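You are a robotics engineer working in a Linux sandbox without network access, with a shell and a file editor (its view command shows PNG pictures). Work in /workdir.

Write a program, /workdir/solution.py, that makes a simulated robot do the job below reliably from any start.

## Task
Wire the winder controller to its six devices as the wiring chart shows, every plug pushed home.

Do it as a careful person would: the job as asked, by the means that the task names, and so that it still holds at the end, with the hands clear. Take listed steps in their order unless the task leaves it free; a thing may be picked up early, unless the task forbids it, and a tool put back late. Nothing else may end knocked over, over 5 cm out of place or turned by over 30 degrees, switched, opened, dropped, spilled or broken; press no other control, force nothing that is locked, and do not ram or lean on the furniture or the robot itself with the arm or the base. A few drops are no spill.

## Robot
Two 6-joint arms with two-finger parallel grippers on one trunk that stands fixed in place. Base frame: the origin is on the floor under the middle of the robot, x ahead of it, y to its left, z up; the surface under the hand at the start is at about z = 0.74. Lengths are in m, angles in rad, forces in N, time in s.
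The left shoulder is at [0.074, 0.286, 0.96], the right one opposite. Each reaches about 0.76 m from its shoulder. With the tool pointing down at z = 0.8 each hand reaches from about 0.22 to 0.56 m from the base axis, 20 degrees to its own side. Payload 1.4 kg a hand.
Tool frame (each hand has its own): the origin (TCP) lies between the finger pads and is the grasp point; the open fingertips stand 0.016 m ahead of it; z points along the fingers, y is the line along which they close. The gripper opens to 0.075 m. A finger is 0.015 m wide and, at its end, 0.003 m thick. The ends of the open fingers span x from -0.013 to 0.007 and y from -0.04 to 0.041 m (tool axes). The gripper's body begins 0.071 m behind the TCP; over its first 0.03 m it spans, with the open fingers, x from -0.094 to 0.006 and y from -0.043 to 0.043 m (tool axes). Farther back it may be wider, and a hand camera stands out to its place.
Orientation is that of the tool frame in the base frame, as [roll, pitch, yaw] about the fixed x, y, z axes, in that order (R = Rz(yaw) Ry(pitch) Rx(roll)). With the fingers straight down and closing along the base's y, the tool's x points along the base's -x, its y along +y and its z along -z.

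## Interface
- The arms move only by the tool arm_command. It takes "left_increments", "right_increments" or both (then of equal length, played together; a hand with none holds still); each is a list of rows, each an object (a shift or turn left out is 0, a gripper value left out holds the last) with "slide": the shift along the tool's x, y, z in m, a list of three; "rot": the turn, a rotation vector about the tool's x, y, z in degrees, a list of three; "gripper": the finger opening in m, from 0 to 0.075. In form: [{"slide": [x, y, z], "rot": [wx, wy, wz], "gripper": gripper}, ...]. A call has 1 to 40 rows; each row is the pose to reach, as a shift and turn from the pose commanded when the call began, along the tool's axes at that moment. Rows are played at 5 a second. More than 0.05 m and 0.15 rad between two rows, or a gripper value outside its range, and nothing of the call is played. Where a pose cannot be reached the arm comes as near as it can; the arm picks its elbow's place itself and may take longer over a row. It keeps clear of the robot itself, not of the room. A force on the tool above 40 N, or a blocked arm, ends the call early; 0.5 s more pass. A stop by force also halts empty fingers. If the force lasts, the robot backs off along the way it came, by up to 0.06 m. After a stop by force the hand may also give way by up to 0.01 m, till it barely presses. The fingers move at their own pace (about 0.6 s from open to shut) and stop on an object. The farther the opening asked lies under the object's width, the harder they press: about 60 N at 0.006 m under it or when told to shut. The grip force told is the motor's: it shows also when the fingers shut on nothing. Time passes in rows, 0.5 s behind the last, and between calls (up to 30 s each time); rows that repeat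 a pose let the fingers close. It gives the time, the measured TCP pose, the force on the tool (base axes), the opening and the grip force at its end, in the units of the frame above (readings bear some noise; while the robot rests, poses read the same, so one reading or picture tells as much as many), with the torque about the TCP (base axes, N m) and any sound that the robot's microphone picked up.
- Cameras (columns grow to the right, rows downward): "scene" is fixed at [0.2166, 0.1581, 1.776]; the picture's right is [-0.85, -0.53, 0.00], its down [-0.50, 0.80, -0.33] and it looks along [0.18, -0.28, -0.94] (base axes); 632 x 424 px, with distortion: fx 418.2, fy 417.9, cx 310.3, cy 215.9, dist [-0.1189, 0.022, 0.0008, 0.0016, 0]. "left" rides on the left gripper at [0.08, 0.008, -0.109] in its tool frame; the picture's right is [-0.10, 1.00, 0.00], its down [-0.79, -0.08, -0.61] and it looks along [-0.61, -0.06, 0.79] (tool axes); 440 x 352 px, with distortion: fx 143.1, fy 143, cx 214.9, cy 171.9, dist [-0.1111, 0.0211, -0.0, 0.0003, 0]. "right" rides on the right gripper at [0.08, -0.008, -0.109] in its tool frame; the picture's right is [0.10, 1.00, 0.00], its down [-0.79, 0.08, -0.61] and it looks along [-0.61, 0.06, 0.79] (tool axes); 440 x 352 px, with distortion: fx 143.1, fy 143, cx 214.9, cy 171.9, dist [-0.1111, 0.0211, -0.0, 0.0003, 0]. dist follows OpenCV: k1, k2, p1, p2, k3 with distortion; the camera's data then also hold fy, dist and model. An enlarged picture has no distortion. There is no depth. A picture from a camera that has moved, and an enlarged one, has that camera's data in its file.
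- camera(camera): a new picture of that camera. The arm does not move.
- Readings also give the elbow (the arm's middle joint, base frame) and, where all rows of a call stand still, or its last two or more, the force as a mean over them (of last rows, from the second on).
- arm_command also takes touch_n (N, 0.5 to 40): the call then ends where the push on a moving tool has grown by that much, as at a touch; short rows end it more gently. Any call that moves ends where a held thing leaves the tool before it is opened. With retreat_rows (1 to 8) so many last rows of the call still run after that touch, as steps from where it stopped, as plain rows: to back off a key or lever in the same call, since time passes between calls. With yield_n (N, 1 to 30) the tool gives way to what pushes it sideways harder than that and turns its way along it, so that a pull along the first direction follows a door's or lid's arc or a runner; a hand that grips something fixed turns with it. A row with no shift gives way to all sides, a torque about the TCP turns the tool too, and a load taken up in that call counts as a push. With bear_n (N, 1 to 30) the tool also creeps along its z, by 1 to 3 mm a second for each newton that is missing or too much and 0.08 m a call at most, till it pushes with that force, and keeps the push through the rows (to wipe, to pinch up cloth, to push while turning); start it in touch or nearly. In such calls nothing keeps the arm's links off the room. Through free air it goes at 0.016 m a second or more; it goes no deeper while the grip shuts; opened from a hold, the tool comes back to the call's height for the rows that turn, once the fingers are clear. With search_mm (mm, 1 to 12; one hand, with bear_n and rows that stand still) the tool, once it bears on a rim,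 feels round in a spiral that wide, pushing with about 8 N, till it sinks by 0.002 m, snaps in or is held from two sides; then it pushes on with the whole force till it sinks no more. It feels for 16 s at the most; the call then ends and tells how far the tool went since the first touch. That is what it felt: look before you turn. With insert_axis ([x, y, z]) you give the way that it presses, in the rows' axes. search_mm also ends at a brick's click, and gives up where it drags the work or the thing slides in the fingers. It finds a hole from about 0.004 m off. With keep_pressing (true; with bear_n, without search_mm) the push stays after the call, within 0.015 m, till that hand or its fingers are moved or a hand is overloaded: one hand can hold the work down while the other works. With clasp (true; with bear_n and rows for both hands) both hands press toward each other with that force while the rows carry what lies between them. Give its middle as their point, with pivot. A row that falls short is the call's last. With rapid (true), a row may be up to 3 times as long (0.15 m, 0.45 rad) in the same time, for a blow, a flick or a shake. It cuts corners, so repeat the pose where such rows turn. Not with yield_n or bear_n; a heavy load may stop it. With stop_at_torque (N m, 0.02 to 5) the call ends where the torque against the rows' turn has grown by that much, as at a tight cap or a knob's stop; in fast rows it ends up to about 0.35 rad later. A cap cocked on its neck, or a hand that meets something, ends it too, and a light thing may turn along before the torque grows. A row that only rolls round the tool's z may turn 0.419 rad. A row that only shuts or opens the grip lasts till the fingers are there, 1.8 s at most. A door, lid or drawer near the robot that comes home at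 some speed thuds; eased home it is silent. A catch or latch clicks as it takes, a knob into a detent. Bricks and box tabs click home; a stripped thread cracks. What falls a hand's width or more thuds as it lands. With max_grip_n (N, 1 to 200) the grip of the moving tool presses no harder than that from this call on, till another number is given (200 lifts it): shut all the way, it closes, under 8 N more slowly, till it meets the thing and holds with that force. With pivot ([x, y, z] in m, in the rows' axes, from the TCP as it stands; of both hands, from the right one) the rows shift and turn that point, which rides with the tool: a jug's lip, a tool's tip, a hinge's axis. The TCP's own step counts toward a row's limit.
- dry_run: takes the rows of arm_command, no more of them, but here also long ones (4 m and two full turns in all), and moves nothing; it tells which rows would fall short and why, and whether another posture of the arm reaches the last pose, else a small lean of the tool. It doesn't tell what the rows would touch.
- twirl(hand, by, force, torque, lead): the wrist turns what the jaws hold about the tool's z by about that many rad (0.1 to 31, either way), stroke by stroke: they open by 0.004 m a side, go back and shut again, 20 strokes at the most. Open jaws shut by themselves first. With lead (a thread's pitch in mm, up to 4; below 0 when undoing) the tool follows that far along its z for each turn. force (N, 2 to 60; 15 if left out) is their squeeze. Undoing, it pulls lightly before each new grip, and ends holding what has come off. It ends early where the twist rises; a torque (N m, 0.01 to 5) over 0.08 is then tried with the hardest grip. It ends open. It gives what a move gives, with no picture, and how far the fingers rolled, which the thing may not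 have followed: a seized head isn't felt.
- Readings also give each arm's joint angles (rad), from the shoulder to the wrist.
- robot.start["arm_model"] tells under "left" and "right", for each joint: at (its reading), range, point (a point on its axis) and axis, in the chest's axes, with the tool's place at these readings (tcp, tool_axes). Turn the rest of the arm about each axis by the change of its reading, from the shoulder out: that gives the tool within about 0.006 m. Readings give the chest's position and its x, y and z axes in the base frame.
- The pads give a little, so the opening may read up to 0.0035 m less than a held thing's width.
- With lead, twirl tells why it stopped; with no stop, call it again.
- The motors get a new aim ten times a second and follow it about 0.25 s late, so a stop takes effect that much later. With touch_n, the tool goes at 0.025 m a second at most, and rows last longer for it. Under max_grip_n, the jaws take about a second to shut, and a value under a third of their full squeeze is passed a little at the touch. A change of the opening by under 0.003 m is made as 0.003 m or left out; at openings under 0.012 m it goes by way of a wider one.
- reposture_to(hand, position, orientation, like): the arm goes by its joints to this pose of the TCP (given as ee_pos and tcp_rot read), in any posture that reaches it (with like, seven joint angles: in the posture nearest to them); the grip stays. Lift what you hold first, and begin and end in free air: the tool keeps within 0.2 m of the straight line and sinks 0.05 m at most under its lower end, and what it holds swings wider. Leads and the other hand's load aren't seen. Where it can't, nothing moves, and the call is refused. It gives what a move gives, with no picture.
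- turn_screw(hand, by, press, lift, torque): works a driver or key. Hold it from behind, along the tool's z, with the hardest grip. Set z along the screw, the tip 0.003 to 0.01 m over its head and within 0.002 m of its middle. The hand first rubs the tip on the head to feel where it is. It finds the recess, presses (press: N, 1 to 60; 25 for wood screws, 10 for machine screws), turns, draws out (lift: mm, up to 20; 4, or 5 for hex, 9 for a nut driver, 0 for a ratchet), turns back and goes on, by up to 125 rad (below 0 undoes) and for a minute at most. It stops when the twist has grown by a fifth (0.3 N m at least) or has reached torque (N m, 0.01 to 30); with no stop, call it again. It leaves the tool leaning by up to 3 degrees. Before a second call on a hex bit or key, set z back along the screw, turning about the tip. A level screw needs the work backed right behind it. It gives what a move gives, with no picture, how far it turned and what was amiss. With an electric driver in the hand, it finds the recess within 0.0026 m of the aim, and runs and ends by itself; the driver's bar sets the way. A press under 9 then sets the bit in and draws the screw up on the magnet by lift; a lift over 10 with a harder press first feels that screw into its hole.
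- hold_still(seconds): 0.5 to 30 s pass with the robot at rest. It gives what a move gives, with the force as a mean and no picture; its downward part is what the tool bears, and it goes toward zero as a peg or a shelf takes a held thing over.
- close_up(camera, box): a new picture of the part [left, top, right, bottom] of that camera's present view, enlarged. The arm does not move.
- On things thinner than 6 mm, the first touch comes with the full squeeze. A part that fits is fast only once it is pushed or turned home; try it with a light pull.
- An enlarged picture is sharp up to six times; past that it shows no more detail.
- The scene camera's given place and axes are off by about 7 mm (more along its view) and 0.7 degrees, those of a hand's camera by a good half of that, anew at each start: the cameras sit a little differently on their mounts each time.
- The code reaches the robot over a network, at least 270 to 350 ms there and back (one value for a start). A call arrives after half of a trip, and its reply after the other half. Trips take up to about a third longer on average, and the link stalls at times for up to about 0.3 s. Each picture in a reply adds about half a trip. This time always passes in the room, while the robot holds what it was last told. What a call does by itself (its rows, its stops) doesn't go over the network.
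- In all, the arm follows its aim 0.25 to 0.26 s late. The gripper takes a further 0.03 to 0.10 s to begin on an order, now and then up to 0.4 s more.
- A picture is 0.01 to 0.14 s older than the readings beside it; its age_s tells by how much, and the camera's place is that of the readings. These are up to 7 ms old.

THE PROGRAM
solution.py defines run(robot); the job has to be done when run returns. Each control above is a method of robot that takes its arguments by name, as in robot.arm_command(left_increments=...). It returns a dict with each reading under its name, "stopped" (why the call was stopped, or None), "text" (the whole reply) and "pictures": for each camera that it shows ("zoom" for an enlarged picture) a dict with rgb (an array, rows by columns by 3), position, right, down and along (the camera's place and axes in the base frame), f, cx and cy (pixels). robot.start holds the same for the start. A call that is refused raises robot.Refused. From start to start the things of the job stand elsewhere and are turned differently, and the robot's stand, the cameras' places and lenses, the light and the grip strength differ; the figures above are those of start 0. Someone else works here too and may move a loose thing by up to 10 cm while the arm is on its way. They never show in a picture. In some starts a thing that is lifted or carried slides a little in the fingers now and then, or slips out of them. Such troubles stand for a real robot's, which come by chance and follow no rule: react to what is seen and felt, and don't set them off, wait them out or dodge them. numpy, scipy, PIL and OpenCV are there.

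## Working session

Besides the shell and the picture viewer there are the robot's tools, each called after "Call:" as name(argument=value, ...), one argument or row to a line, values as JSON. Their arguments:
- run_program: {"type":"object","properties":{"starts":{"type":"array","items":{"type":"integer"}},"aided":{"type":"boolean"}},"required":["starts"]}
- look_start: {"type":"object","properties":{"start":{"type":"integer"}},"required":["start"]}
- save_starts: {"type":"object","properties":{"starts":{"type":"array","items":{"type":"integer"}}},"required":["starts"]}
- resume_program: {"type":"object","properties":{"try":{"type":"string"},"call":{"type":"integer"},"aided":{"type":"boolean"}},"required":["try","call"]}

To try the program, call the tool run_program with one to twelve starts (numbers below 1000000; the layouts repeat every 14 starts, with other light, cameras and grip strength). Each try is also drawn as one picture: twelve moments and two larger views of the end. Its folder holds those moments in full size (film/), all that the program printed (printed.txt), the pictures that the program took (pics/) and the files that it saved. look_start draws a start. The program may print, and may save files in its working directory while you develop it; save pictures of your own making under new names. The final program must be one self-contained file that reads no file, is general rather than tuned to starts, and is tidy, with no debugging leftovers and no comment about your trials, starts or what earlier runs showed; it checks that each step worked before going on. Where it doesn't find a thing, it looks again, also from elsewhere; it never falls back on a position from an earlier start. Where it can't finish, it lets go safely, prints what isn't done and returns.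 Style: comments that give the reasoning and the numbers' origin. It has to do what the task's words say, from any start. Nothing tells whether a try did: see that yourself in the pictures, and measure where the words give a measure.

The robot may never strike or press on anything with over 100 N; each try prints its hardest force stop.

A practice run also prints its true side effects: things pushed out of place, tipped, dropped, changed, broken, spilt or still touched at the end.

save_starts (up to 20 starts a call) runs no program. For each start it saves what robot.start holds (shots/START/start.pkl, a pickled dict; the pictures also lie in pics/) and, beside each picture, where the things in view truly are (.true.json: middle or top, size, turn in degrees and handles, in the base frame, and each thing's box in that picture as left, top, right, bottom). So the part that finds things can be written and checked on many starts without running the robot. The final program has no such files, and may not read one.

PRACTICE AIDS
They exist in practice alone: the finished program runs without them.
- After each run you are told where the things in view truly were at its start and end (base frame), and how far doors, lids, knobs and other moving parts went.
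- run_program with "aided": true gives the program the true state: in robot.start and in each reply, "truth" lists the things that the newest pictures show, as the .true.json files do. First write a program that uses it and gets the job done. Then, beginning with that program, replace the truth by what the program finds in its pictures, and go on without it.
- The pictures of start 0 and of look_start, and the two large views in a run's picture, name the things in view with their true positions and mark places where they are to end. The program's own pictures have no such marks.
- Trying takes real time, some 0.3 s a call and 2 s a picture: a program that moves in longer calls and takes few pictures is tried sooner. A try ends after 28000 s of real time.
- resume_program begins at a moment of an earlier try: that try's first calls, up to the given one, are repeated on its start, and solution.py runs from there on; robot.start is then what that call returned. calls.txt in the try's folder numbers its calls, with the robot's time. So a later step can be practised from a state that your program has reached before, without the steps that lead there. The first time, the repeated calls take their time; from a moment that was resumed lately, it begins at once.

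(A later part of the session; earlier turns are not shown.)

```bash
cd /workdir && cat src/60_bench.py
```

```text
# ---- Looking round and getting about -------------------------------------------------------
# The controller stands ahead of the robot and the devices to both sides: the inward heading of each row.
ROW_HEADING = {"controller": 0.0, "left": rad(90), "right": rad(-90)}
BENCH_MIDDLE = np.array([0.39, -0.08, SOCKET_Z])   # the middle of the hands' reach, as the survey's first aim


class Bench:
    """What is known of the bench, and the moves that keep clear of it."""

    def __init__(self, robot):
        self.robot = robot
        self.left, self.right = self.arms = [Arm(robot, side) for side in ("left", "right")]
        self.cell = Cell(self.arms)
        self.lying = {colour: [] for colour in COLOURS}    # frames of the loose plugs that have been seen
        self.cords = {}                                    # colour -> points along that lead
        self.crossings = np.zeros((0, 3))                  # where a cord runs over a loose plug
        self.seated = {}                                   # a socket's name (row, place in the row) -> colour
        self.unsure = set()                                # names of sockets whose plugs are still to be looked at

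    def socket(self, name):
        return self.cell.sockets(name[0])[name[1]]

    def seats(self, colour):
        return [seat(self.socket(name))[:3, 3] for name in self.seated if self.seated[name] == colour]

    def fixed(self):
        plugs = [(seat(self.socket(name)), *PLUG_BOX) for name in self.seated]
        return Boxes([TRUNK, *furniture(self.cell), *plugs])

    def before_controller(self, back, side):
        """Places on the bench, by their distance from the controller's face and to the left of its middle."""
        return carry(self.cell.row_frame("controller"), np.stack(np.broadcast_arrays(-back, side, LYING_Z - SOCKET_Z), -1))

    def travel(self, arm, goal, opening=None, held=None, tether=None, step=0.045):
        """Sends the hand to a pose by the shortest of some ways that keeps clear.

        held: a plug's frame in the tool's; tether: a point, and how far from it the hand may get.
        """
        if goal is not arm.rest:
            self.park(self.arms[arm is self.left])
        points = hand_points(arm, max(arm.width, opening or 0))
        if held is not None:
            points = np.concatenate([points, carry(held, PLUG_POINTS)])
        # Loose plugs and the cords' arches count as a layer over the bench.
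        obstacles = Boxes([*self.fixed().boxes, (np.eye(4), (-1, -2, 0), (2, 2, BENCH_Z + 0.03))])
        start = arm.end
        ends = obstacles.clearance(np.array([start, goal]), points)
        best = math.inf, None
        for rise, by_joints, detour in itertools.product((0, 0.03, 0.07, 0.12, 0.2), (False, True), (0, 0.05, 0.12)):
            height = min(start[2, 3], goal[2, 3]) + rise
            first, last = (shifted(end, UP * max(0.0, height - end[2, 3])) for end in (start, goal))
            middle = between(first, last, 0.5)
            middle = shifted(middle, detour * unit(flat(BENCH_MIDDLE - 0.05 * AHEAD - middle[:3, 3])))
            vias = [via for via in (first, *([middle] if detour else []), last)
                    if min(sum(gap(via, end)) for end in (start, goal)) > 0.001] + [goal]
            length = sum(gap(a, b)[0] for a, b in zip([start, *vias], vias)) + 0.02 * by_joints
            if length < best[0]:
                path = arm.path(vias, step, by_joints)
                cost = length + self.way_cost(arm, path, obstacles, points, ends, tether)
                best = min(best, (cost, path), key=lambda item: item[0])
        if best[0] > 50:
            raise Trouble(f"no clear way for the {arm.side} hand")
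        arm.add(best[1], opening)

    @staticmethod
    def way_cost(arm, path, obstacles, points, ends, tether):
        """In m of detour. Near its ends a way need have no more room than they have."""
        start = arm.end
        path = np.concatenate([[arm.solve(start)], path])
        steps = np.abs(np.diff(path, axis=0)).max()
        tools = arm.reached(np.linspace(path[:-1], path[1:], 3)[1:].swapaxes(0, 1).reshape(-1, 6))
        if steps > 0.5 or arm.room(tools).min() < min(0.01, arm.room(start) - 0.01):
            return 100.0
        if tether:
            drawn = norm(tools[:, :3, 3] - tether[0])
            if drawn.max() > max(tether[1], drawn[0] + 0.003, drawn[-1] + 0.003):
                return 100.0
        away = norm(tools[:, None, :3, 3] - [start[:3, 3], tools[-1, :3, 3]])
        wanted = np.minimum(0.03, (ends + 0.3 * away).min(1) - 0.002)
        lack = np.maximum(wanted - obstacles.clearance(tools, points), 0).max()
        return 100.0 if lack > 0.018 else 20 * lack + max(0.0, steps - 0.2)

    def park(self, arm):
        if not arm.parked:
            self.travel(arm, arm.rest)
            arm.arrive()
            arm.parked = True

    def view_of(self, arm, point, heading, slant, distance, zoom):
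        """A picture of a point from a slant, with the fingers open; None where the arm cannot get there."""
        tool = arm.viewpoint(point, heading, slant, distance)
        if tool is None:
            return None
        self.travel(arm, tool, FULL_OPEN)
        return arm.look(point, zoom)

    def find_row(self, arm, row, slant, distance, zoom):
        """Looks till a picture shows the row whole: again at the rings it saw, else along the bench for some."""
        heading = ROW_HEADING[row]
        inward, along = level(heading), level(heading + rad(90))
        first = (self.cell.row_frame(row)[:3, 3] if row in self.cell.rows
                 else BENCH_MIDDLE + inward * (0.14 if row == "controller" else 0.34))
        aims = [first + a * inward + b * along for a, b in ((0, 0), (0, 0.1), (0, -0.1), (0.1, 0), (-0.1, 0))]
        for attempt in range(8):
            aim = aims.pop(0) if aims else first
            view = self.view_of(arm, aim, heading + rad(12 * (attempt // 2 % 3) * (-1) ** attempt),
                                rad(slant), distance, zoom * 0.95 ** attempt)
            if view is not None:
                if row in self.cell.add(view):
                    return view
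                rings = [carry(view.camera, ring[1]) for ring in view.rings if ring[0] == row]
                if rings:                          # their middle lies toward the missing ones, as seen from the aim
                    aims.insert(0, np.r_[(1.5 * np.mean(rings, 0) - 0.5 * aim)[:2], SOCKET_Z])
        raise Trouble(f"the {row} sockets were not found")

    def survey(self):
        """Each hand looks at all three rows; the sockets and both arms' errors are fitted to what they saw."""
        # Row, swing off its heading and slant (degrees), distance, zoom. A swung look need not show the row whole.
        looks = {self.right: [("controller", 0, 62, 0.36, 1.9), ("controller", 20, 52, 0.3, 2), ("right", 0, 52, 0.3, 2),
                              ("right", 30, 48, 0.28, 2), ("left", 0, 60, 0.4, 2.4)],
                 self.left: [("right", 0, 62, 0.45, 3), ("controller", -20, 62, 0.34, 1.9), ("left", 0, 46, 0.3, 2),
                             ("left", -35, 50, 0.3, 2)]}
        for arm in looks:
            tips = []
            for row, swing, slant, distance, zoom in looks[arm]:
                if swing == 0:
                    self.find_row(arm, row, slant, distance, zoom)
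                elif view := self.view_of(arm, self.cell.row_frame(row)[:3, 3], ROW_HEADING[row] + rad(swing),
                                          rad(slant), distance, zoom):
                    self.cell.add(view)
                if len(tips) < 3:
                    tips.append(arm.look(carry(arm.tool, finger_apexes(0).mean(0)), 4))
            rays = find_apexes(tips)
            if rays is not None:
                self.cell.apexes[arm] = finger_apexes(tips[0].width), rays
        misfit = self.cell.fit()
        for view in self.cell.views:
            self.note_plugs(view)
        print(f"survey: misfit {misfit:.2f}", {row: np.round(numbers, 3).tolist() for row, numbers in self.cell.rows.items()})  # dbg

    def chart_views(self):
        """Pictures of the chart behind the controller, and a place near it: first from the scene camera, then a hand's."""
        controller = self.cell.row_frame("controller")
        for arm in self.arms:
            self.park(arm)
        scene = View(self.robot.start["pictures"]["scene"])
        outline = scene.project(carry(controller, corners((0.11, -0.29, 0.0), (0.3, 0.27, 0.2))))
        box = np.clip([outline.min(0), outline.max(0)], 0, scene.rgb.shape[1::-1]).ravel().tolist()
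        yield View(self.robot.close_up(camera="scene", box=box)["pictures"]["zoom"]), carry(controller, [0.2, 0, 0.12])
        for arm, side in itertools.product(self.arms, (0.0, 0.1, -0.1)):
            place = carry(controller, [0.2, side, 0.09])
            if view := self.view_of(arm, place, heading_of(controller[:3, 0]), rad(55), 0.42, 2):
                yield view, place

    def read_chart(self):
        """The wiring that the chart shows: colour -> the names of its two sockets."""
        devices = [(row, k) for row in ("left", "right") for k in range(ROW_COUNT[row])]
        labels, readings = {name: [] for name in devices}, []

        def note_labels(views):
            for view, name in itertools.product(filter(None, views), devices):
                if norm(view.eye - self.socket(name)[:3, 3]) < 0.4 and (text := device_label(view, self.socket(name))):
                    labels[name].append(text)

        note_labels(self.cell.views)
        for count, (view, place) in enumerate(self.chart_views()):
            DEBUG(view, "chart")  # dbg
            readings += chart_readings(view, place)
            if count == 1:                         # the labels may be to blame, so they get a closer look too
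                note_labels([self.view_of(arm, carry(self.cell.row_frame(arm.side), LABEL_MIDDLE), 0.0, rad(20), 0.28, 2.5)
                             for arm in self.arms])
            if wiring := match_chart(readings, labels):
                return wiring
        raise Trouble("the wiring chart could not be read")

    def hidden(self, view):
        """The pixels of the controller, chart and devices, and of the fingers."""
        return hull_mask(view, Boxes(furniture(self.cell)).solids(), 2) | masks_of(view)["fingers"]

    def note_plugs(self, view):
        """Brings the list of loose plugs up to date with what a view shows."""
        hidden = hull_mask(view, self.fixed().solids()[1:], 1)

        def in_sight(plug):
            pixels = view.project(carry(plug, [[TAIL, 0, 0], [0, 0, 0], [NUT_FRONT, 0, 0]]))
            covered = pick_pixels(view, hidden | masks_of(view)["fingers"], pixels, outside=True)
            return not covered.any() and norm(plug[:3, 3] - view.eye) < 0.45

        view.plugs = {}
        for colour in COLOURS:
            count, known = 2 - len(self.seats(colour)), self.lying[colour]
            # A plug that is partly hidden by a cord is believed only where one was seen before.
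            found = [fit_lying(view, plug)[0] for score, plug in (find_plugs(view, colour, hidden) if count else [])
                     if score > (0.4 if any(alike(plug, old) for old in known) else 0.7)]
            unseen = [old for old in known if not in_sight(old) and all(gap(old, plug)[0] > 0.03 for plug in found)]
            view.plugs[colour], self.lying[colour] = found, (found + unseen)[:count]

    def look_down(self, aim, heading=0.0, slant=rad(12)):
        """Notes the plugs round a place on the bench, with the hand that is out if that can get near enough."""
        for arm, nearer in itertools.product(sorted(self.arms, key=lambda arm: arm.parked), (0.0, 0.07, 0.14)):
            tool = arm.viewpoint(aim + nearer * unit(flat(arm.chain.point[0] - aim)), heading, slant, 0.36, 30)
            if tool is not None:
                self.travel(arm, tool, FULL_OPEN)
                # The picture's far part is the wider, so it is centred beyond the aim.
                view = arm.look(aim + 0.02 * level(heading), 2.1 + 3 * nearer)
                self.note_plugs(view)
                return view
        return None

    def look_round(self):
        """Two views from above bring the loose plugs and all cords up to date."""
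        hand = min(self.arms, key=lambda arm: arm.parked).end[:3, 3]
        aims = sorted(self.before_controller(0.17, np.array([0.17, -0.17])), key=lambda aim: norm(aim - hand))
        views = [(view, self.hidden(view)) for aim in aims if (view := self.look_down(aim))]
        plugs = [*itertools.chain(*self.lying.values()), *(seat(self.socket(name)) for name in self.seated)]
        for colour in COLOURS:
            points, eyes = [np.zeros((0, 3))], [np.zeros((0, 3))]
            for view, hidden in views:
                # Nuts and pins glint as white as the white cord.
                metal = colour == "white" and hull_mask(view, [part for plug in plugs for part in plug_solids(plug, 0.002)[:2]])
                seen = cord_points(view, colour, hidden | metal)
                back, side, _ = carry(inverse(self.cell.row_frame("controller")), seen).T
                points.append(seen[(-0.31 < back) & (back < 0.07) & (np.abs(side) < 0.42)])
                eyes.append(0 * points[-1] + view.eye)
            self.cords[colour] = raise_arches(np.concatenate(points), np.concatenate(eyes), self.seats(colour))
        # A cord that runs over a plug is as much in the way as an arch.
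        self.crossings = np.reshape([plug[:3, 3] + 0.012 * UP for view, hidden in views for colour in COLOURS
                                     for plug in view.plugs[colour] if crossed(view, colour, plug, hidden)], (-1, 3))
        [DEBUG(view, "top", lying=self.lying, cords=self.cords, crossings=self.crossings) for view, hidden in views]  # dbg

    def search(self, enough):
        """Looks farther out and from aside, till enough has been seen."""
        for back, side, heading, slant in ((0.0, 0.3, 0, 22), (0.2, 0.25, 60, 30), (0.25, 0.0, 0, 5), (0.2, -0.25, -60, 30),
                                           (0.0, -0.3, 0, 22), (0.1, 0.0, 40, 30), (0.1, 0.0, -40, 30)):
            if not enough():
                self.look_down(self.before_controller(back, side), rad(heading), rad(slant))
```

```bash
cd /workdir && cat src/70_hands.py
```

```text
# ---- Handling a lead -----------------------------------------------------------------------
PIN_LENGTH = PIN_TIP - NUT_FRONT
PLUG_WIDTH = 0.0135, 0.0165                        # the 16 mm barrel reads 15; a cord caught beside it adds 2.5
CORD_WIDTH = 0.001, 0.0055                         # the pads give, so the 4.4 mm cord reads less
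IN_HAND_SPREAD = np.array([0.004, 0.0007, 0.002, 0.1, 0.03])     # flat pads leave a plug free in their plane only
TWISTS = np.radians([0, 6, 12, 6, 0, -6, -12, -6])
BEFORE_FACE = -0.008                               # from here the camera sees both the pin and the hole
ON_RIM, HOME = 0.0025, 0.0098                      # limits of the depth as read; a plug short of its catch is 8 mm in


class Push:
    """A held plug on its way into a socket. Depths are those of the pin's tip inside the face.

    A cant of two degrees jams the pin against any push that the arm can give. The soft wrist tips by
    that much for each 7 mm that its aim lies beyond the pin, so the aim only ever sweeps up from
    behind, while the force comes from winding up the joints. Twisting to and fro frees the rest.
    """

    def __init__(self, arm, socket, held, roll):
        self.arm, self.socket, self.held, self.roll = arm, socket, held, roll

    def tool_at(self, depth, twist=0.0):
        return seat(self.socket) @ back_by(PIN_LENGTH - np.asarray(depth)) @ rolled(self.roll + twist) @ inverse(self.held)

    @property
    def depth(self):
        """As the motors read it, which is too deep by 0.4 mm for each newton of push."""
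        return carry(inverse(self.socket) @ self.arm.tool @ self.held, PIN_TIP * AHEAD)[0]

    def bear(self, depths, forces=0.0, twisting=False):
        """Adds rows that aim at these depths and bear along the socket with these forces."""
        depths, forces = np.broadcast_arrays(depths, forces)
        free = twisting * TWISTS[self.arm.room(self.tool_at(ON_RIM, TWISTS)) > 0.02]
        twists = np.clip(np.resize(TWISTS, len(depths)), free.min(initial=0), free.max(initial=0))
        path = self.arm.solve(self.tool_at(depths, twists))
        self.arm.add(path, winding=self.arm.winding(path, self.held[:3, 3], np.outer(forces, self.socket[:3, 0])))

    def enter(self):
        """Takes a last bearing just before the face, then sets the pin in with a light push."""
        self.bear([-0.005, -0.0025])
        self.arm.play()
        STATE(self, "before")  # dbg
        self.arm.take_bearings()
        self.bear([-0.0005, 0.0015, 0.0015])
        self.bear(np.linspace(0.001, 0.003, 9), np.minimum(np.arange(3, 12), 8), twisting=True)

    def drive(self, depth):
        """Pushes on from a depth, ever harder; tells whether the plug was heard to snap in."""
        for force in (24, 29, 34):                 # the robot stops at 40 N
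            self.bear(np.linspace(depth, 0.01, 13), force * np.minimum(np.linspace(0.45, 1.4, 13), 1), twisting=True)
            self.bear([0.01, 0.01], [10, 3])       # eased off, the depth reads true
            self.arm.play()
            STATE(self, f"drive {force}")  # dbg
            if "snap" in self.arm.heard or not ON_RIM < self.depth < HOME:
                break
            depth = self.depth - 0.002
        return "snap" in self.arm.heard

    def withdraw(self):
        """Draws the pin out, pulling harder as long as it sticks; tells whether it came."""
        for force in (2, 6, 12):
            self.bear([self.depth - 0.003], np.linspace(0, -force, 9), twisting=True)
            self.arm.play()
            STATE(self, f"pull {force}")  # dbg
            if self.depth < -0.002:
                return True
        return False


class Hands(Bench):
    """Taking, laying and plugging in. Each of these checks itself, and raises Trouble if it didn't work."""

    def pinch(self, arm, tool, grasp, narrow, widths, up=UP):
        """Goes down to a grasp's pose and shuts the fingers."""
        # The fingers narrow while their tips are still above any cord that lies alongside, so as not to catch it.
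        above = shifted(tool, max(0.0, grasp.depth - 0.001) * up)
        arm.follow([shifted(tool, 0.02 * up), above, above], grasp.opening, step=0.01)
        arm.play()
        short = (arm.tool - above)[:3, 3] @ up
        if short < 0.005:
            arm.grip(narrow)
            arm.follow([shifted(tool, -0.001 * up)] * 3)
            arm.grip(0.0)
            arm.play()
        print("  down", np.round((arm.tool - tool)[:3, 3] * 1000, 1), f"short {short * 1000:.1f} width {arm.width * 1000:.1f}", arm.hitch or "")  # dbg
        if not widths[0] < arm.width < widths[1]:
            DEBUG(arm.look(tool[:3, 3], 2), "bad grip")  # dbg
            self.let_go(arm, up)
            raise Trouble("the fingers were held up" if short >= 0.005 else "the fingers shut on the wrong thing")

    def take_plug(self, arm, colour, plug, grasp):
        """Picks a plug up and gives its frame in the tool's."""
        self.travel(arm, shifted(plug @ grasp.take, HOVER), 0.045)
        view = arm.look(plug[:3, 3], 3.5)
        self.note_plugs(view)
        DEBUG(view, "hover", plug=(view.plugs[colour] or [plug])[0])  # dbg
        near = [other for other in view.plugs[colour] if alike(plug, other)]
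        if not near:
            raise Trouble(f"the {colour} plug is no longer where it was seen")
        print("  plug", np.round(near[0][:3, 3] * 1000, 1), "moved", np.round((near[0] - plug)[:3, 3] * 1000, 1))  # dbg
        self.pinch(arm, near[0] @ grasp.take, grasp, 2 * BARREL_RADIUS + 0.002, PLUG_WIDTH)
        arm.follow([shifted(arm.end, HOVER)], step=0.02)
        self.lying[colour] = [other for other in self.lying[colour] if other is not near[0]]
        return inverse(grasp.hold)

    def take_cord(self, arm, colour, stretch, grasp):
        """Picks a cord up at a straight stretch."""
        self.travel(arm, shifted(stretch @ grasp.take, HOVER), 0.045)
        view = arm.look(stretch[:3, 3], 2.5)
        DEBUG(view, "cord", plug=stretch)  # dbg
        seen = straight_stretch(cord_points(view, colour, self.hidden(view)), stretch[:3, 3])
        if seen is None or abs(seen[:3, 0] @ stretch[:3, 0]) < 0.9:
            raise Trouble(f"the {colour} cord is no longer where it was seen")
        self.pinch(arm, shifted(stretch, seen[:3, 3] - stretch[:3, 3]) @ grasp.take, grasp, 0.013, CORD_WIDTH)
        arm.follow([shifted(arm.end, HOVER)], step=0.02)

    @staticmethod
    def held_plug(view, colour, held):
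        """How a plug truly lies in the fingers: its frame in the tool's."""
        if view.width < PLUG_WIDTH[0]:
            raise Trouble(f"the {colour} plug slipped out of the fingers")
        expected = view.tool @ held
        plug, share = fit_plug(view, expected, expected, IN_HAND_SPREAD)
        if share < 0.75:                           # it may have slid or tipped, farther than a fit reaches
            slides = np.array(list(itertools.product(np.arange(-0.016, 0.0161, 0.002), [0], np.arange(-0.008, 0.0081, 0.002))))
            plugs = (expected @ pose(turn(ACROSS, np.radians(np.arange(-36, 37, 6)))[:, None], slides)).reshape(-1, 4, 4)
            starts = plugs[np.argsort(-plug_likeness(view, colour, plugs))[:24:3]]
            other, more = max((fit_plug(view, start, start, IN_HAND_SPREAD) for start in starts), key=lambda fit: fit[1])
            if more > max(0.7, share + 0.1):
                plug = other
            print(f"  other fit {more:.2f}")  # dbg
        moved = inverse(expected) @ plug  # dbg
        print("  in hand", np.round(moved[:3, 3] * 1000, 1), np.round(np.degrees(turn_vector(moved[:3, :3])), 1), f"{share:.2f}", view.width)  # dbg
        return inverse(view.tool) @ plug

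    @staticmethod
    def let_go(arm, way):
        """Opens the fingers with no load on them, and draws the hand back."""
        arm.follow([arm.end] * 2)
        arm.grip(0.028)
        arm.follow([shifted(arm.end, 0.045 * way)], step=0.02)

    def put_down(self, arm, held, plug, tether=None):
        """Lays the held plug on the bench and lets go of it."""
        tool = plug @ inverse(held)
        self.travel(arm, shifted(tool, HOVER), held=held, tether=tether)
        arm.follow([shifted(tool, 0.002 * UP)], step=0.015)
        self.let_go(arm, UP)
        arm.arrive()

    def lay(self, arm, length, spot, end, held=None, tether=None):
        """Draws the lead out from under other cords by lifting it till it hangs, and lays it down on top of them.

        The plug at that length from the hand lands on the spot; the hand ends at the end pose.
        """
        first, top = hoisted(arm, arm.end, arm.end[:3, 3], length), hoisted(arm, end, spot, length)
        # A hand that sinks as fast as it moves off leaves the lead straight, and neither drags nor pushes its plug.
        away = flat(end[:3, 3] - spot)
        sunk = min(0.6 * length, norm(away))
        share = min(1.0, (sunk + 0.05) / (top[2, 3] - end[2, 3]))
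        halfway = pose(between(top, end, share)[:3, :3], flat(spot) + sunk * unit(away) + (BENCH_Z + length - sunk) * UP)
        for tool, step in ((first, 0.04), (top, 0.025), (shifted(top, -0.045 * UP), 0.015), (halfway, 0.035)):
            tool, cost = eased(arm, tool, tether)
            print("  lay", np.round(tool[:3, 3], 3), f"{cost:.1f}") if cost else None  # dbg
            if cost < 50:
                self.travel(arm, tool, held=held, tether=tether, step=step)
        self.travel(arm, end, held=held, tether=tether, step=0.035)

    def insert(self, arm, colour, name, held, tether):
        """Pushes the held plug home and lets go of it."""
        push = Push(arm, self.socket(name), held, push_cost(arm, self.socket(name), inverse(held), self.fixed())[1])
        self.travel(arm, push.tool_at(PIN_LENGTH - LEAD_IN), held=held, tether=tether)
        for _ in range(4):
            arm.follow([push.tool_at(BEFORE_FACE)], step=0.0125)
            view = arm.look(push.socket[:3, 3], 4)
            push.held = self.held_plug(view, colour, push.held)
            seen, score = fit_socket(view, name[0], push.socket, view.tool @ push.held)
            print("  socket", np.round((inverse(push.socket) @ seen)[:3, 3] * 1000, 1), f"{score:.2f}", "depth", round(push.depth * 1000, 1))  # dbg
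            DEBUG(view, "near", plug=view.tool @ push.held, socket=seen)  # dbg
            if score > 0.7:
                push.socket = seen
            home = push.tool_at(PIN_LENGTH)
            if min(arm.room(home), self.fixed().clearance(home, hand_points(arm, arm.width))) < 0:
                raise Trouble(f"the {colour} plug cannot be pushed home as it is held")
            # After a large correction the pin's place is looked at once more.
            if gap(view.tool, push.tool_at(BEFORE_FACE))[1] > rad(6):
                continue
            push.enter()
            snapped = push.drive(0.001)
            if snapped or push.depth > HOME or not push.withdraw():
                self.seated[name] = colour
                if not snapped:
                    self.unsure.add(name)
                return self.leave(push)
        arm.follow([push.tool_at(-0.02)], step=0.01)
        raise Trouble(f"the {colour} plug did not go home")

    def leave(self, push):
        """Takes the load off a plug that is in its socket, and lets go of it."""
        push.bear([min(push.depth + 0.001, PIN_LENGTH)])
        self.let_go(push.arm, -push.arm.end[:3, 2])

    def push_again(self, arm, name, grasp, out):
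        """Takes hold of a plug that stands so far out of its socket, and pushes it home."""
        roll = push_cost(arm, self.socket(name), grasp.hold, self.fixed())[1]
        plug = seat(self.socket(name)) @ back_by(out)
        up = (plug @ rolled(roll))[:3, 2]
        self.travel(arm, shifted(plug @ rolled(roll) @ grasp.hold, 0.04 * up), 0.045)
        view = arm.look(plug[:3, 3], 3.5)
        seen, score = fit_socket(view, name[0], self.socket(name), plug)
        DEBUG(view, "again", plug=plug, socket=seen)  # dbg
        socket = seen if score > 0.7 else self.socket(name)
        plug = seat(socket) @ back_by(out) @ rolled(roll)
        self.pinch(arm, plug @ grasp.hold, grasp, 2 * BARREL_RADIUS + 0.002, PLUG_WIDTH, up)
        push = Push(arm, socket, inverse(arm.tool) @ plug, roll)
        push.drive(PIN_LENGTH - out - 0.002)
        self.leave(push)
```

```bash
cd /workdir && cat src/90_run.py
```

```text
# ---- The job -------------------------------------------------------------------------------
OUT_OF_SOCKET = 0.0022                             # half way to where a plug stands that is short of its catch
MOST_STEPS = 45                                    # twelve plugs and four looks at them make 16, if all goes well


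class Job(Planner):
    def take(self, arm, colour, hold, grasp, at_plug=True):
        try:
            return (self.take_plug if at_plug else self.take_cord)(arm, colour, hold, grasp)
        except Trouble:
            self.misses.append(hold @ grasp.take)
            raise

    def relay(self, step):
        held = self.take(step.arm, step.colour, step.hold, step.grasp, step.at_plug)
        self.lying[step.colour] = []
        if step.length:
            self.lay(step.arm, step.length, step.landing[:3, 3], shifted(step.end @ step.grasp.hold, HOVER), held, step.tether)
            self.let_go(step.arm, UP)
        else:
            self.put_down(step.arm, held, step.landing, step.tether)

    def connect(self, step):
        arm, colour, home = step.arm, step.colour, seat(self.socket(step.name))
        tether = next(((place, LEAD_SPAN - 0.005) for place in self.seats(colour)), None)
        held = self.take(arm, colour, step.plug, step.grasp)
        roll = rolled(push_cost(arm, self.socket(step.name), inverse(held), self.fixed())[1])
        try:
            if tether:
                # A long straight run leaves the cord behind its plug, and not across the next sockets.
                for distance in (0.16, 0.12, 0.08):
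                    tool = shifted(home @ back_by(distance) @ roll @ inverse(held), 0.035 * UP)
                    if arm.room(tool) > 0.1 and self.fixed().clearance(tool, hand_points(arm, arm.width)) > 0.02:
                        self.travel(arm, tool, held=held, tether=tether)
                        break
            else:
                self.lying[colour] = []
                self.lay(arm, LEAD_SPAN, step.spot, shifted(home @ back_by(LEAD_IN) @ roll @ inverse(held), 0.03 * UP), held)
            self.insert(arm, colour, step.name, held, tether)
        except Trouble:
            # Next time another tilt of the hand, or the other arm, gets its chance.
            self.pushes[arm.side, step.name] += [2 + 2 * (grasp.tilt == step.grasp.tilt) for grasp in GRASPS]
            arm.play()
            if arm.width > PLUG_WIDTH[0]:
                self.set_aside(arm, colour, step.name, held, tether)
            raise

    def set_aside(self, arm, colour, name, held, tether):
        """Lays a plug that did not go home on a free spot nearby, to be taken anew."""
        here, spots = arm.end @ held, self.spots()[::2]
        ways = level(heading_of(here[:3, 0]) + np.radians([0, 45, -45]))
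        plugs = frame(np.repeat(spots, len(ways), 0), np.tile(ways, (len(spots), 1)))
        tools = plugs @ inverse(held)
        costs = (self.landing_costs(colour, plugs, name) + norm(plugs[:, :3, 3] - here[:3, 3]) / 0.04
                 + reach_cost(arm, tools, shifted(tools, HOVER))
                 + shortfall(self.fixed().clearance(tools, hand_points(arm, 0.028)), 0.005, 0.02))
        if tether:
            costs += 100 * (norm(tools[:, :3, 3] - tether[0]) > tether[1] - 0.02)
        self.put_down(arm, held, plugs[costs.argmin()], tether)

    def step(self):
        """Looks at the bench, and plugs one plug in or lays one lead anew."""
        self.look_round()
        step = self.next_step()
        if step is None:
            self.misses = []
            raise Trouble("no lead can be taken as it lies")
        print(type(step).__name__, step.colour, step.arm.side, f"cost {step.cost:.1f}", np.round(np.degrees([step.grasp.tilt, step.grasp.roll, step.grasp.swing])), step.grasp.flipped, *((step.name, np.round(step.plug[:2, 3], 3), round(math.degrees(heading_of(step.plug[:3, 0]))), "spot", step.spot) if isinstance(step, Connection) else (step.hold[:2, 3], step.at_plug, round(step.length, 3), "landing", step.landing[:2, 3], step.landing[:2, 0])), "t", max(arm.reply["time"] for arm in self.arms))  # dbg
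        self.setbacks[step.colour] += 1
        if isinstance(step, Connection):
            self.connect(step)
            self.setbacks[step.colour] = 0
            if not any(map(self.empty, COLOURS)):  # any plug may have been tugged at since it went in
                self.unsure = set(self.seated)
        else:
            self.relay(step)

    def inspect(self):
        """Looks at three sockets side by side: a plug that is missing is struck off, one that stands out is pushed again."""
        hand = min(self.arms, key=lambda arm: arm.parked).end[:3, 3]
        row, k = min(self.unsure, key=lambda name: norm(self.socket(name)[:3, 3] - hand))
        outs = {name: [] for name in self.unsure if name[0] == row and name[1] // 3 == k // 3}
        middle, views = self.socket((row, k // 3 * 3 + 1)), 0
        arm = min(self.arms, key=lambda arm: norm(arm.chain.point[0] - middle[:3, 3]))
        for swing in (0, 25, -25):                 # a doubt is settled from both sides
            view = self.view_of(arm, carry(middle, -0.01 * AHEAD), heading_of(middle[:3, 0]) + rad(swing), rad(35), 0.27, 2.6)
            views += view is not None
            DEBUG(view, "inspect") if view else None  # dbg
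            for name in outs if view else []:
                if (out := standing_out(view, row, self.socket(name), self.seated[name])) is not None:
                    outs[name].append(out)
            if all(seen and np.median(seen) < OUT_OF_SOCKET for seen in outs.values()):
                break
        print("inspect", {name: np.round(np.array(seen) * 1000, 1).tolist() for name, seen in outs.items()})  # dbg
        if not views:
            raise Trouble(f"the {row} sockets cannot be looked at")
        for name, seen in outs.items():
            if not seen:
                del self.seated[name]
            elif np.median(seen) > OUT_OF_SOCKET:
                arm = min(self.arms, key=lambda arm: self.push_costs(arm, name).min())
                grasp = GRASPS[(self.push_costs(arm, name) + [grasp.cost for grasp in GRASPS]).argmin()]
                self.pushes[arm.side, name] += [1 + 2 * (other.tilt == grasp.tilt) for other in GRASPS]
                self.push_again(arm, name, grasp, float(np.median(seen)))
                continue
            self.unsure.remove(name)

    def prepare(self):
        self.survey()
        self.wiring = self.read_chart()

    def attempt(self, action):
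        """After trouble the move that was begun is finished, and what a hand still holds is let go of."""
        try:
            action()
        except (Trouble, self.robot.Refused, ValueError, cv2.error) as trouble:
            print("Trouble:", trouble)
            traceback.print_exc(file=sys.stdout) if not isinstance(trouble, Trouble) else None  # dbg
            for arm in self.arms:
                arm.play()
                if arm.width < 0.02:
                    self.let_go(arm, UP)
                    arm.play()

    def not_done(self):
        return [f"the {colour} plug is not known to be home in {row} socket {k + 1}" for colour in self.wiring
                for row, k in self.wiring[colour] if (row, k) not in self.seated or (row, k) in self.unsure]

    def work(self):
        for _ in range(3):
            if not self.wiring:
                self.attempt(self.prepare)
        for _ in range(MOST_STEPS):
            CHECKPOINT(self)  # dbg
            if self.not_done():
                self.attempt(self.inspect if self.unsure else self.step)
        for arm in 2 * self.arms:                  # a hand that is stopped on its way gets a second chance
            self.attempt(lambda: self.park(arm))
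        print("; ".join(self.not_done()) or ("All twelve plugs are home." if self.wiring else "Nothing is wired."))


def run(robot):
    Job(robot).work()
```

```bash
cd /workdir && cat src/80_job.py src/50_space.py
```

```text
# ---- Choosing what to do next ----------------------------------------------------------------
# A plug taken straight into a socket; spot is where the lead's other plug is laid, if that is loose too.
Connection = namedtuple("Connection", "cost arm colour name plug grasp spot")
# A lead held at a plug or a stretch of cord and laid down anew, so that one of its plugs lands as given.
Relaying = namedtuple("Relaying", "cost arm colour hold grasp at_plug length landing end tether")
PLAIN_GRASP = Grasp(35, 0, 0, False)
TURNED_ROUND = pose(turn(UP, math.pi), np.zeros(3))
RELAYING_COST = 24                                 # a grasp that costs more than this is the worse choice


def cheapest(steps):
    return min((step for step in steps if step.cost < 50), key=lambda step: step.cost, default=None)


def distance_to(points, others):
    """For each point, how far off the nearest of the others is, as seen from above."""
    return cdist(points[:, :2], others[:, :2]).min(1, initial=1.0)


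class Planner(Hands):
    """Weighs the ways to go on. A cost of 4 is a tight fit in one respect; from 50 on a way is out of the question."""

    def __init__(self, robot):
        super().__init__(robot)
        self.wiring = {}                           # colour -> the names of its two sockets
        self.pushes = {}                           # (side, socket name) -> the cost of pushing, for each grasp
        self.misses = []                           # the tool's poses in picks that failed
        self.setbacks = Counter()                  # colour -> steps that did not seat a plug

    def empty(self, colour):
        return [name for name in self.wiring[colour] if name not in self.seated]

    def homes(self, colour):
        return [seat(self.socket(name)) for name in self.wiring[colour]]

    def push_costs(self, arm, name):
        if (arm.side, name) not in self.pushes:
            others = [(seat(self.socket(other)), *PLUG_BOX) for names in self.wiring.values() for other in names if other != name]
            fixed = Boxes([TRUNK, *furniture(self.cell), *others])
            # Tilted by 35 degrees the hand is clear of the face, and its camera still of the bench.
            by_tilt = {grasp.tilt: push_cost(arm, self.socket(name), grasp.hold, fixed)[0] + abs(grasp.tilt - PLAIN_GRASP.tilt) / rad(15)
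                       for grasp in GRASPS if not (grasp.roll or grasp.swing or grasp.flipped)}
            self.pushes[arm.side, name] = np.array([by_tilt[grasp.tilt] + 100 * grasp.flipped for grasp in GRASPS])
        return self.pushes[arm.side, name]

    def raised(self, but=None):
        points = np.concatenate([self.crossings, *(points for colour, points in self.cords.items() if colour != but)])
        return points[points[:, 2] > RAISED_Z]

    def take_costs(self, arm, plug, grasps):
        loose = Boxes([(other, *PLUG_BOX) for plugs in self.lying.values() for other in plugs
                       if other is not plug and gap(other, plug)[0] < 0.1])
        costs = take_costs(arm, plug, grasps, self.fixed(), loose, self.raised())
        for miss in self.misses:
            # After a miss, a grasp that has the hand's body 30 mm elsewhere gets its chance first.
            if norm(miss[:3, 3] - plug[:3, 3]) < 0.025:
                bodies = carry(plug @ [grasp.take for grasp in grasps], -0.1 * UP)
                costs += 8 + 12 * (norm(bodies - carry(miss, -0.1 * UP)) < 0.03)
        return costs

    def spots(self):
        """Places to lay a plug: between the rows of devices, and no nearer to the bench's edge than they are."""
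        back, side = np.meshgrid(np.arange(0.07, 0.27, 0.015), np.arange(-0.26, 0.27, 0.02))
        return self.before_controller(back.ravel(), side.ravel())

    def landing_costs(self, colour, plugs, name):
        """How badly placed each of these plugs would be, to be taken into the named socket."""
        middles, tools = plugs[:, :3, 3], plugs @ PLAIN_GRASP.take
        pushes = [self.push_costs(arm, name).min() for arm in self.arms]
        costs = np.min([reach_cost(arm, tools, shifted(tools, HOVER)) + push - min(pushes)
                        + shortfall(Boxes([TRUNK]).clearance(tools, hand_points(arm, 0.02)), 0.005, 0.03)
                        for arm, push in zip(self.arms, pushes)], 0)
        # A plug lands within some 30 mm of its aim, and may swing round; the hand's camera needs 0.15 m behind it.
        costs += shortfall(middles[:, 0] - TRUNK[2][0], 0.06, 0.17)
        others = [plug[:3, 3] for other in COLOURS if other != colour for plug in self.lying[other]]
        costs += 2 * np.minimum(shortfall(distance_to(middles, np.vstack([self.raised(colour), *others])), 0.02, 0.07), 10)
        costs += np.minimum(shortfall(distance_to(middles - 0.13 * plugs[:, :3, 0], self.raised(colour)), 0.0, 0.03), 4) / 2
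        cords = np.concatenate([points for other, points in self.cords.items() if other != colour])
        return costs + np.minimum(shortfall(distance_to(middles, cords), 0.0, 0.025), 4) / 3

    def connection(self, colour):
        """The cheapest way to take one of a lead's plugs straight into a socket, if there is one."""
        ways = []
        for arm, plug in itertools.product(self.arms, self.lying[colour]):
            takes = self.take_costs(arm, plug, GRASPS)
            for name in self.empty(colour):
                costs = takes + self.push_costs(arm, name)
                if costs.min() < RELAYING_COST + 4 * self.setbacks[colour]:
                    cost, spot = (0, None) if self.seats(colour) else self.best_spot(arm, colour, name)
                    # Changing hands takes time.
                    ways.append(Connection(costs.min() + cost + arm.parked, arm, colour, name, plug, GRASPS[costs.argmin()], spot))
        return min(ways, key=lambda way: way.cost, default=None)

    def best_spot(self, arm, colour, name):
        """Where a lead's other plug is to land while the first goes into the named socket, and the cost of that."""
        home, (other,) = seat(self.socket(name)), set(self.wiring[colour]) - {name}
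        spots = self.spots()
        out = flat(spots - home[:3, 3])
        slack, bend = LEAD_SPAN - norm(out), np.abs(angle_about(UP, -home[:3, 0], out))
        keep = (slack > 0) & (slack < 0.25) & (bend < rad(75))
        spots, out, slack, bend = spots[keep], out[keep], slack[keep], bend[keep]
        beyond = norm(flat(hoisted(arm, home, spots, LEAD_SPAN)[:, :3, 3] - spots)) - HANG_BEHIND
        costs = (self.landing_costs(colour, frame(spots, unit(out)), other)
                 + (slack / 0.06) ** 2 + (bend / rad(35)) ** 2 + (beyond / 0.03) ** 2)
        return min(costs.min(), 25), spots[costs.argmin()]

    def holds(self, colour):
        """Ways to get hold of a lead: (frame there, whether it is a plug's, length of lead to the plug to be laid).

        A cord's frame points toward that plug: the loose one, or of two the farther one.
        """
        points, seats = self.cords[colour], self.seats(colour)
        holds = [(plug, True, 0.0 if seats else LEAD_SPAN) for plug in self.lying[colour]]
        if len(points) > 20:
            ends = [*seats, *(plug[:3, 3] for plug in self.lying[colour]), points[norm(points - points.mean(0)).argmax()]]
            along = lengths_along(points, ends[0])
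            others = np.concatenate([cord for other, cord in self.cords.items() if other != colour])
            # The fingers keep 25 mm from a plug's cone, and clear of the other cords.
            for length in np.arange(0.07, min(LEAD_SPAN, along.max()) - 0.06, 0.02):
                stretch = straight_stretch(points, points[np.abs(along - length).argmin()])
                if stretch is not None and distance_to(stretch[None, :3, 3], others)[0] > 0.011:
                    local = carry(inverse(stretch), points)
                    near = norm(local) < 0.02
                    onward = bool(seats) or length < LEAD_SPAN / 2
                    if (local[near, 0] @ (along[near] - along[near].mean()) > 0) != onward:
                        stretch = stretch @ TURNED_ROUND
                    holds.append((stretch, False, LEAD_SPAN - length if onward else length))
        return holds

    def relaying(self, colour):
        """The cheapest way to lay a lead anew, so that one of its plugs can be taken."""
        seats, fixed, takes = self.seats(colour), self.fixed(), []
        for (hold, at_plug, length), arm in itertools.product(self.holds(colour), self.arms):
            grasps = GRASPS if at_plug else CORD_GRASPS
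            costs = self.take_costs(arm, hold, grasps) + 2 * (not at_plug) + (length / 0.04 if seats else 0)
            takes.append((costs.min(), arm, hold, grasps[costs.argmin()], at_plug, length))
        spots, ways = self.spots()[::3], level(np.radians(np.arange(0, 360, 30)))
        landings = frame(np.repeat(spots, len(ways), 0), np.tile(ways, (len(spots), 1)))
        placing = np.min([self.landing_costs(colour, landings, name) for name in self.empty(colour)], 0)
        landings, placing = landings[placing < placing.min() + 12], placing[placing < placing.min() + 12]
        steps = []
        for cost, arm, hold, grasp, at_plug, length in sorted(takes, key=lambda take: take[0])[:8]:
            ends = landings @ back_by(length) @ (TURNED_ROUND if at_plug and length else np.eye(4))
            tools = shifted(ends @ grasp.hold, HOVER)
            costs = placing + reach_cost(arm, tools, ends @ grasp.hold) + 100 * (distance_to(ends[:, :3, 3], self.spots()) > 0.04)
            tether = (seats[0], LEAD_SPAN - length - 0.02) if seats else None
            if tether:
                costs += 100 * (norm(tools[:, :3, 3] - tether[0]) > tether[1])
                # The cord is to run on toward its seat, and not to double back.
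                costs += 4 * (1 - dot(landings[:, :3, 0], unit(ends[:, :3, 3] - tether[0])))
            fair = costs < 50
            if fair.any():
                costs[fair] += shortfall(fixed.clearance(tools[fair], hand_points(arm, 0.028)), 0.01, 0.03)
                costs[fair] += eased(arm, hoisted(arm, tools[fair], landings[fair, :3, 3], length), tether)[1]
                best = costs.argmin()
                steps.append(Relaying(cost + costs[best], arm, colour, hold, grasp, at_plug, length, landings[best], ends[best], tether))
        return cheapest(steps)

    def outlooks(self, loose):
        """For each wholly loose lead, what all of them will cost to take if that one goes first.

        Each finished lead stands in the way of the later ones, with its two plugs and its arches.
        """
        unfinished = [colour for colour in COLOURS if self.empty(colour)]
        nothing, arches = Boxes([]), np.reshape([point for colour in COLOURS for point in self.cords[colour] if point[2] > RAISED_Z], (-1, 3))
        costs = {}                                 # colour -> finished lead (or None) -> the cost of each way to take it
        for colour in loose:
            costs[colour] = {other: [RELAYING_COST] for other in (None, *unfinished)}
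            for arm, plug in itertools.product(self.arms, self.lying[colour]):
                pushes = np.min([self.push_costs(arm, name) for name in self.wiring[colour]], 0)
                now = take_costs(arm, plug, GRASPS, self.fixed(), nothing, arches) + pushes
                good = np.argsort(now)[:30]
                costs[colour][None] += list(now[good])
                for other in set(unfinished) - {colour}:
                    loop, plugs = final_loop(*self.homes(other)), Boxes([(home, *PLUG_BOX) for home in self.homes(other)])
                    later = take_costs(arm, plug, [GRASPS[k] for k in good], plugs, nothing, loop[loop[:, 2] > RAISED_Z])
                    costs[colour][other] += list(later + pushes[good])

        @functools.cache
        def total(first, rest):
            cost = np.max([costs[first][other] for other in (None, *unfinished) if other != first and other not in rest], 0).min()
            # A lead that has to be laid anew is drawn out the more easily, the fewer lie over it.
            cost += 2 * (len(loose) - len(rest)) * (cost >= RELAYING_COST)
            return cost + min((total(other, rest - {other}) for other in rest), default=0)

        return {colour: total(colour, frozenset(loose) - {colour}) for colour in loose}

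    def next_step(self):
        """A lead that is begun is finished first, as its loose plug would get buried; setbacks put a lead off."""
        unfinished = [colour for colour in COLOURS if self.empty(colour)]
        outlooks = self.outlooks([colour for colour in unfinished if not self.seats(colour)])
        ranks, steps = {}, {}
        for colour in unfinished:
            steps[colour] = self.connection(colour)
            # What lies on a plug for now may be gone after another lead's turn.
            now = steps[colour].cost / 4 if steps[colour] else 10
            ranks[colour] = 5 * self.setbacks[colour] + (outlooks[colour] - min(outlooks.values()) + now if colour in outlooks else -15)
            print(f"    {colour} rank {ranks[colour]:.1f} outlook {outlooks.get(colour, 0):.1f}", (way := steps[colour]) and f"{way.cost:.1f} {way.arm.side} {way.name} {np.round(way.plug[:2, 3], 3)}")  # dbg
        for colour in sorted(unfinished, key=ranks.get):
            # Each lead has two plugs; one that has not been seen may be the better one to take.
            if steps[colour] is None and len(self.lying[colour]) < len(self.empty(colour)):
                self.search(lambda: len(self.lying[colour]) == len(self.empty(colour)))
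            if step := steps[colour] or self.connection(colour) or self.relaying(colour):
                return step
        return None


# ---- Room to move, and ways to hold a plug -------------------------------------------------
def corners(low, high):
    return np.array(list(itertools.product(*zip(low, high))), float)


def hand_points(arm, opening):
    """Points on the outside of a hand, in its tool frame: fingers, body, wrist, and the camera on its stick."""
    sections = finger_sections(opening)
    fingers = np.linspace(sections[:, :-1], sections[:, 1:], 3, endpoint=False)
    body = list(itertools.product(np.linspace(-0.094, 0.006, 6), (-0.043, 0, 0.043), (-0.071, -0.1)))
    wrist = [(0.04 * math.cos(angle) - 0.044, 0.04 * math.sin(angle), z) for angle in CIRCLE[::6] for z in (-0.13, -0.17)]
    camera = arm.mount[:3, 3] + corners([-0.012] * 3, [0.012] * 3)
    stick = np.linspace([0.0, 0.0, -0.112], arm.mount[:3, 3], 5)
    return np.concatenate([np.reshape(part, (-1, 3)) for part in (fingers, sections[:, -1], body, wrist, camera, stick)])


def hand_boxes(arm, opening):
    """The same hand as boxes, the gap between its fingers included, to hold against thin things."""
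    steps = np.linspace(FINGER[0, 0], FINGER[-1, 0], 8)
    front, rear, thick = (np.interp(-(steps[1:] + steps[:-1]) / 2, -FINGER[:, 0], FINGER[:, k]) for k in (1, 2, 3))
    side = opening / 2 + thick
    boxes = [*zip(zip(front, -side, steps[1:]), zip(rear, side, steps[:-1])),
             ((-0.094, -0.043, -0.17), (0.006, 0.043, steps[-1])), (arm.mount[:3, 3] - (0.08, 0.012, 0.012), arm.mount[:3, 3] + 0.012)]
    return Boxes([(np.eye(4), low, high) for low, high in boxes])


class Boxes:
    """Obstacles, each a frame with a box's low and high corner in it."""

    def __init__(self, boxes):
        self.boxes = boxes

    def clearance(self, tools, points, margins=0.0):
        """For each pose, the least distance from the points that ride with it to any box; 50 mm at the most."""
        world = carry(tools[..., None, :, :], points)
        least = np.full(world.shape[:-2], 0.05)
        for where, low, high in self.boxes if world.size else []:
            local = (world - where[:3, 3]) @ where[:3, :3]
            beyond = np.maximum(low - local, local - high)
            deepest = np.maximum(np.maximum(beyond[..., 0], beyond[..., 1]), beyond[..., 2])
            if deepest.min() < 0.05:
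                least = np.minimum(least, (np.where(deepest > 0, norm(np.maximum(beyond, 0)), deepest) - margins).min(-1))
        return least

    def solids(self):
        return [carry(where, corners(low, high)) for where, low, high in self.boxes]


def furniture(cell):
    """The controller, the chart behind it and the devices, measured in pictures squared up to their faces."""
    floor, boxes = BENCH_Z - SOCKET_Z, []
    for row in cell.rows:
        if row == "controller":
            boxes += [(cell.row_frame(row), (0, -0.188, floor), (0.066, 0.188, 0.055)),
                      (cell.row_frame(row), (0, -0.215, floor), (0.066, 0.215, floor + 0.003)),
                      (cell.row_frame(row), (0.105, -0.29, floor), (0.4, 0.27, 0.35))]
        else:
            for socket in cell.sockets(row):
                boxes += [(socket, (0, -0.027, floor), (0.09, 0.027, 0.027)),
                          (socket, (-0.002, -0.039, floor), (0.1, 0.039, floor + 0.007))]
    return boxes


# The trunk overhangs the bench's near edge: the robot stops a hand that comes into this box.
TRUNK = np.eye(4), (-0.2, -0.46, 0.77), (0.185, 0.46, 0.89)
PLUG_BOX = (TAIL + 0.004, -0.008, -0.008), (PIN_TIP - 0.002, 0.008, 0.008)
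PLUG_POINTS = surface([TAIL, BARREL_REAR, NUT_FRONT, PIN_TIP], [0.0035, 0.008, 0.0087, 0.005], CIRCLE[::12])
PAD_MIDDLE = -0.009                                # the pads lie on the barrel's rear two thirds


def rolled(angle):
    return pose(turn(AHEAD, angle), np.zeros(3))


def back_by(distance):
    return pose(np.eye(3), np.multiply.outer(-np.asarray(distance), AHEAD))


def seat(socket):
    """The frame of a plug that is home: its nut bears on the face."""
    return socket @ back_by(NUT_FRONT)


class Grasp:
    """A way to take a lying plug. The hand is tilted along the plug, and may be rolled round it to get past a
    wall, or be turned off its line (the closing fingers square it up), or face it from the pin's side."""

    def __init__(self, tilt, roll, swing, flipped):
        self.tilt, self.roll, self.swing, self.flipped = rad(tilt), rad(roll), rad(swing), flipped
        self.opening = 2 * (BARREL_RADIUS / math.cos(self.swing) + 0.012 * math.tan(abs(self.swing)) + 0.0045)
        # How far the tips can reach past the plug's axis with the lower one 1 mm off the bench.
        self.depth = (LYING_Z - BENCH_Z - 0.001 - (self.opening / 2 + 0.002) * math.sin(abs(self.roll))) / math.cos(self.roll)
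        axes = tool_axes(0.0, self.tilt)
        front, rear = (apply(axes, FINGER[:3, [k, 3, 0]] * [1, 0, 1]) for k in (1, 2))
        height = rear[0, 2] + self.depth
        front = np.r_[rear[:1], front]
        middle = sum(np.interp(height, edge[:, 2], edge[:, 0]) for edge in (front, rear)) / 2
        hold = pose(turn(UP, math.pi * flipped), np.zeros(3)) @ pose(axes, [-middle, 0, -height])
        self.hold = back_by(-PAD_MIDDLE) @ hold                                  # the tool in the held plug's frame
        self.take = back_by(-PAD_MIDDLE) @ pose(turn(UP, self.swing), np.zeros(3)) @ rolled(self.roll) @ hold
        self.cost = abs(roll) / 12 + (swing / 12) ** 2 + max(0.0, 0.005 - self.depth) / 0.001


GRASPS = [grasp for options in itertools.product((5, 15, 22, 29, 35, 40), (-22, -15, -8, 0, 8, 15, 22),
                                                 (-24, -12, 0, 12, 24), (False, True))
          if (grasp := Grasp(*options)).depth > 0.0015]
CORD_GRASPS = [Grasp(tilt, 0, 0, flipped) for tilt in (0, 10) for flipped in (False, True)]
HOVER = 0.04 * UP
HANG_BEHIND = 0.08                                 # a hoisted cord curves back this far before it hangs straight
LEAD_IN = 0.045                                    # the straight run up to a socket


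def shortfall(value, least, enough):
    """A cost: 0 with enough, rising to 4 at the least that will do, and prohibitive under it."""
    return np.where(value < least, 100.0, 4 * np.clip((enough - value) / (enough - least), 0, 1) ** 2)


def reach_cost(arm, *tools):
    return shortfall(np.min([arm.room(tool) for tool in tools], 0), 0.04, 0.3)


def take_costs(arm, plug, grasps, fixed, loose, raised):
    """The cost of each grasp for a lying plug, among fixed boxes, loose plugs and the points of raised cords."""
    tools = plug @ [grasp.take for grasp in grasps]
    costs = reach_cost(arm, tools, shifted(tools, HOVER)) + [grasp.cost for grasp in grasps]
    raised = raised[norm(raised - plug[:3, 3]) < 0.19]
    # What lies over the plug would be lifted with it.
    over = Boxes([(plug, (BARREL_REAR - 0.005, -BARREL_RADIUS, -0.01), (PIN_TIP, BARREL_RADIUS, 0.1))])
    costs += shortfall(over.clearance(np.eye(4), raised), 0.002, 0.012)
    for opening in {grasp.opening for grasp in grasps}:
        which = (costs < 50) & [grasp.opening == opening for grasp in grasps]
        points = hand_points(arm, opening)
        # Only the fingertips are placed by sight; the rest of the hand may be off by 3 degrees round them.
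        costs[which] += shortfall(fixed.clearance(tools[which], points, 0.05 * norm(points)), -0.001, 0.008)
        # Other plugs give way, and so does an arch by a few millimetres.
        costs[which] += np.minimum(shortfall(loose.clearance(tools[which], points), -0.002, 0.005), 12)
        costs[which] += 2 * shortfall(hand_boxes(arm, opening).clearance(inverse(tools[which]), raised), -0.003, 0.012)
    return costs


def push_cost(arm, socket, hold, fixed, rolls=np.radians(np.arange(-35, 36, 5.0))):
    """The least cost of pushing a plug home that is held so, and the roll round the socket that gives it."""
    rolls = np.atleast_1d(rolls)
    before, home = (seat(socket) @ back_by(distance) @ rolled(rolls) @ hold for distance in (LEAD_IN, 0.0))
    costs = reach_cost(arm, before, home) + np.abs(rolls) / rad(20)
    joints = arm.solve(home)
    aims = joints + arm.winding(joints, inverse(hold)[:3, 3], 25 * socket[:3, 0])
    low, high = arm.chain.limits.T
    costs += shortfall(np.minimum(aims - low, high - aims).min(-1), -0.1, 0.1)
    costs += shortfall(fixed.clearance(home, hand_points(arm, 2 * BARREL_RADIUS)), 0.004, 0.013)
    # Far from the shoulder, its friction lets the hand rise and sink by jerks.
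    costs += shortfall(-norm(flat(socket[:3, 3] - arm.chain.point[0])), -0.7, -0.45) * 2
    return costs.min(), rolls[costs.argmin()]


def hoisted(arm, tool, over, length):
    """Poses that let so much of a lead hang 50 mm clear over places on the bench.

    For a short length the tool keeps its axes. Higher up the arm gets only with the hand stretched out,
    and within 0.2 to 0.5 m of its shoulder.
    """
    height = (BENCH_Z + 0.05 + length) * UP
    if length < 0.3:
        return pose(tool[..., :3, :3], flat(over) + height)
    out = flat(over - arm.chain.point[0])
    place = flat(arm.chain.point[0]) + unit(out) * np.clip(norm(out) + HANG_BEHIND, 0.2, 0.5)[..., None]
    return pose(tool_axes(heading_of(out), rad(80)), place + height)


def eased(arm, tools, tether):
    """The poses, leaned away from the shoulder and lowered as little as the arm and the tether need; and the cost."""
    lean, drop = np.array(list(itertools.product(np.radians(np.arange(0, 76, 15)), np.arange(0, 0.13, 0.04)))).T
    tools = tools[..., None, :, :]
    out = unit(flat(tools[..., :3, 3] - arm.chain.point[0]))
    options = pose(turn(np.cross(out, UP) * lean[:, None]) @ tools[..., :3, :3], tools[..., :3, 3] - drop[:, None] * UP)
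    costs = lean / rad(60) + drop / 0.02 + 100 * (arm.room(options) < 0.08) + 100 * ((options[..., 2, 3] < BENCH_Z + 0.06) & (drop > 0))
    if tether:
        costs += 100 * (norm(options[..., :3, 3] - tether[0]) > tether[1])
    best = costs.argmin(-1)[..., None, None, None]
    return np.take_along_axis(options, best, -3)[..., 0, :, :], costs.min(-1)
```

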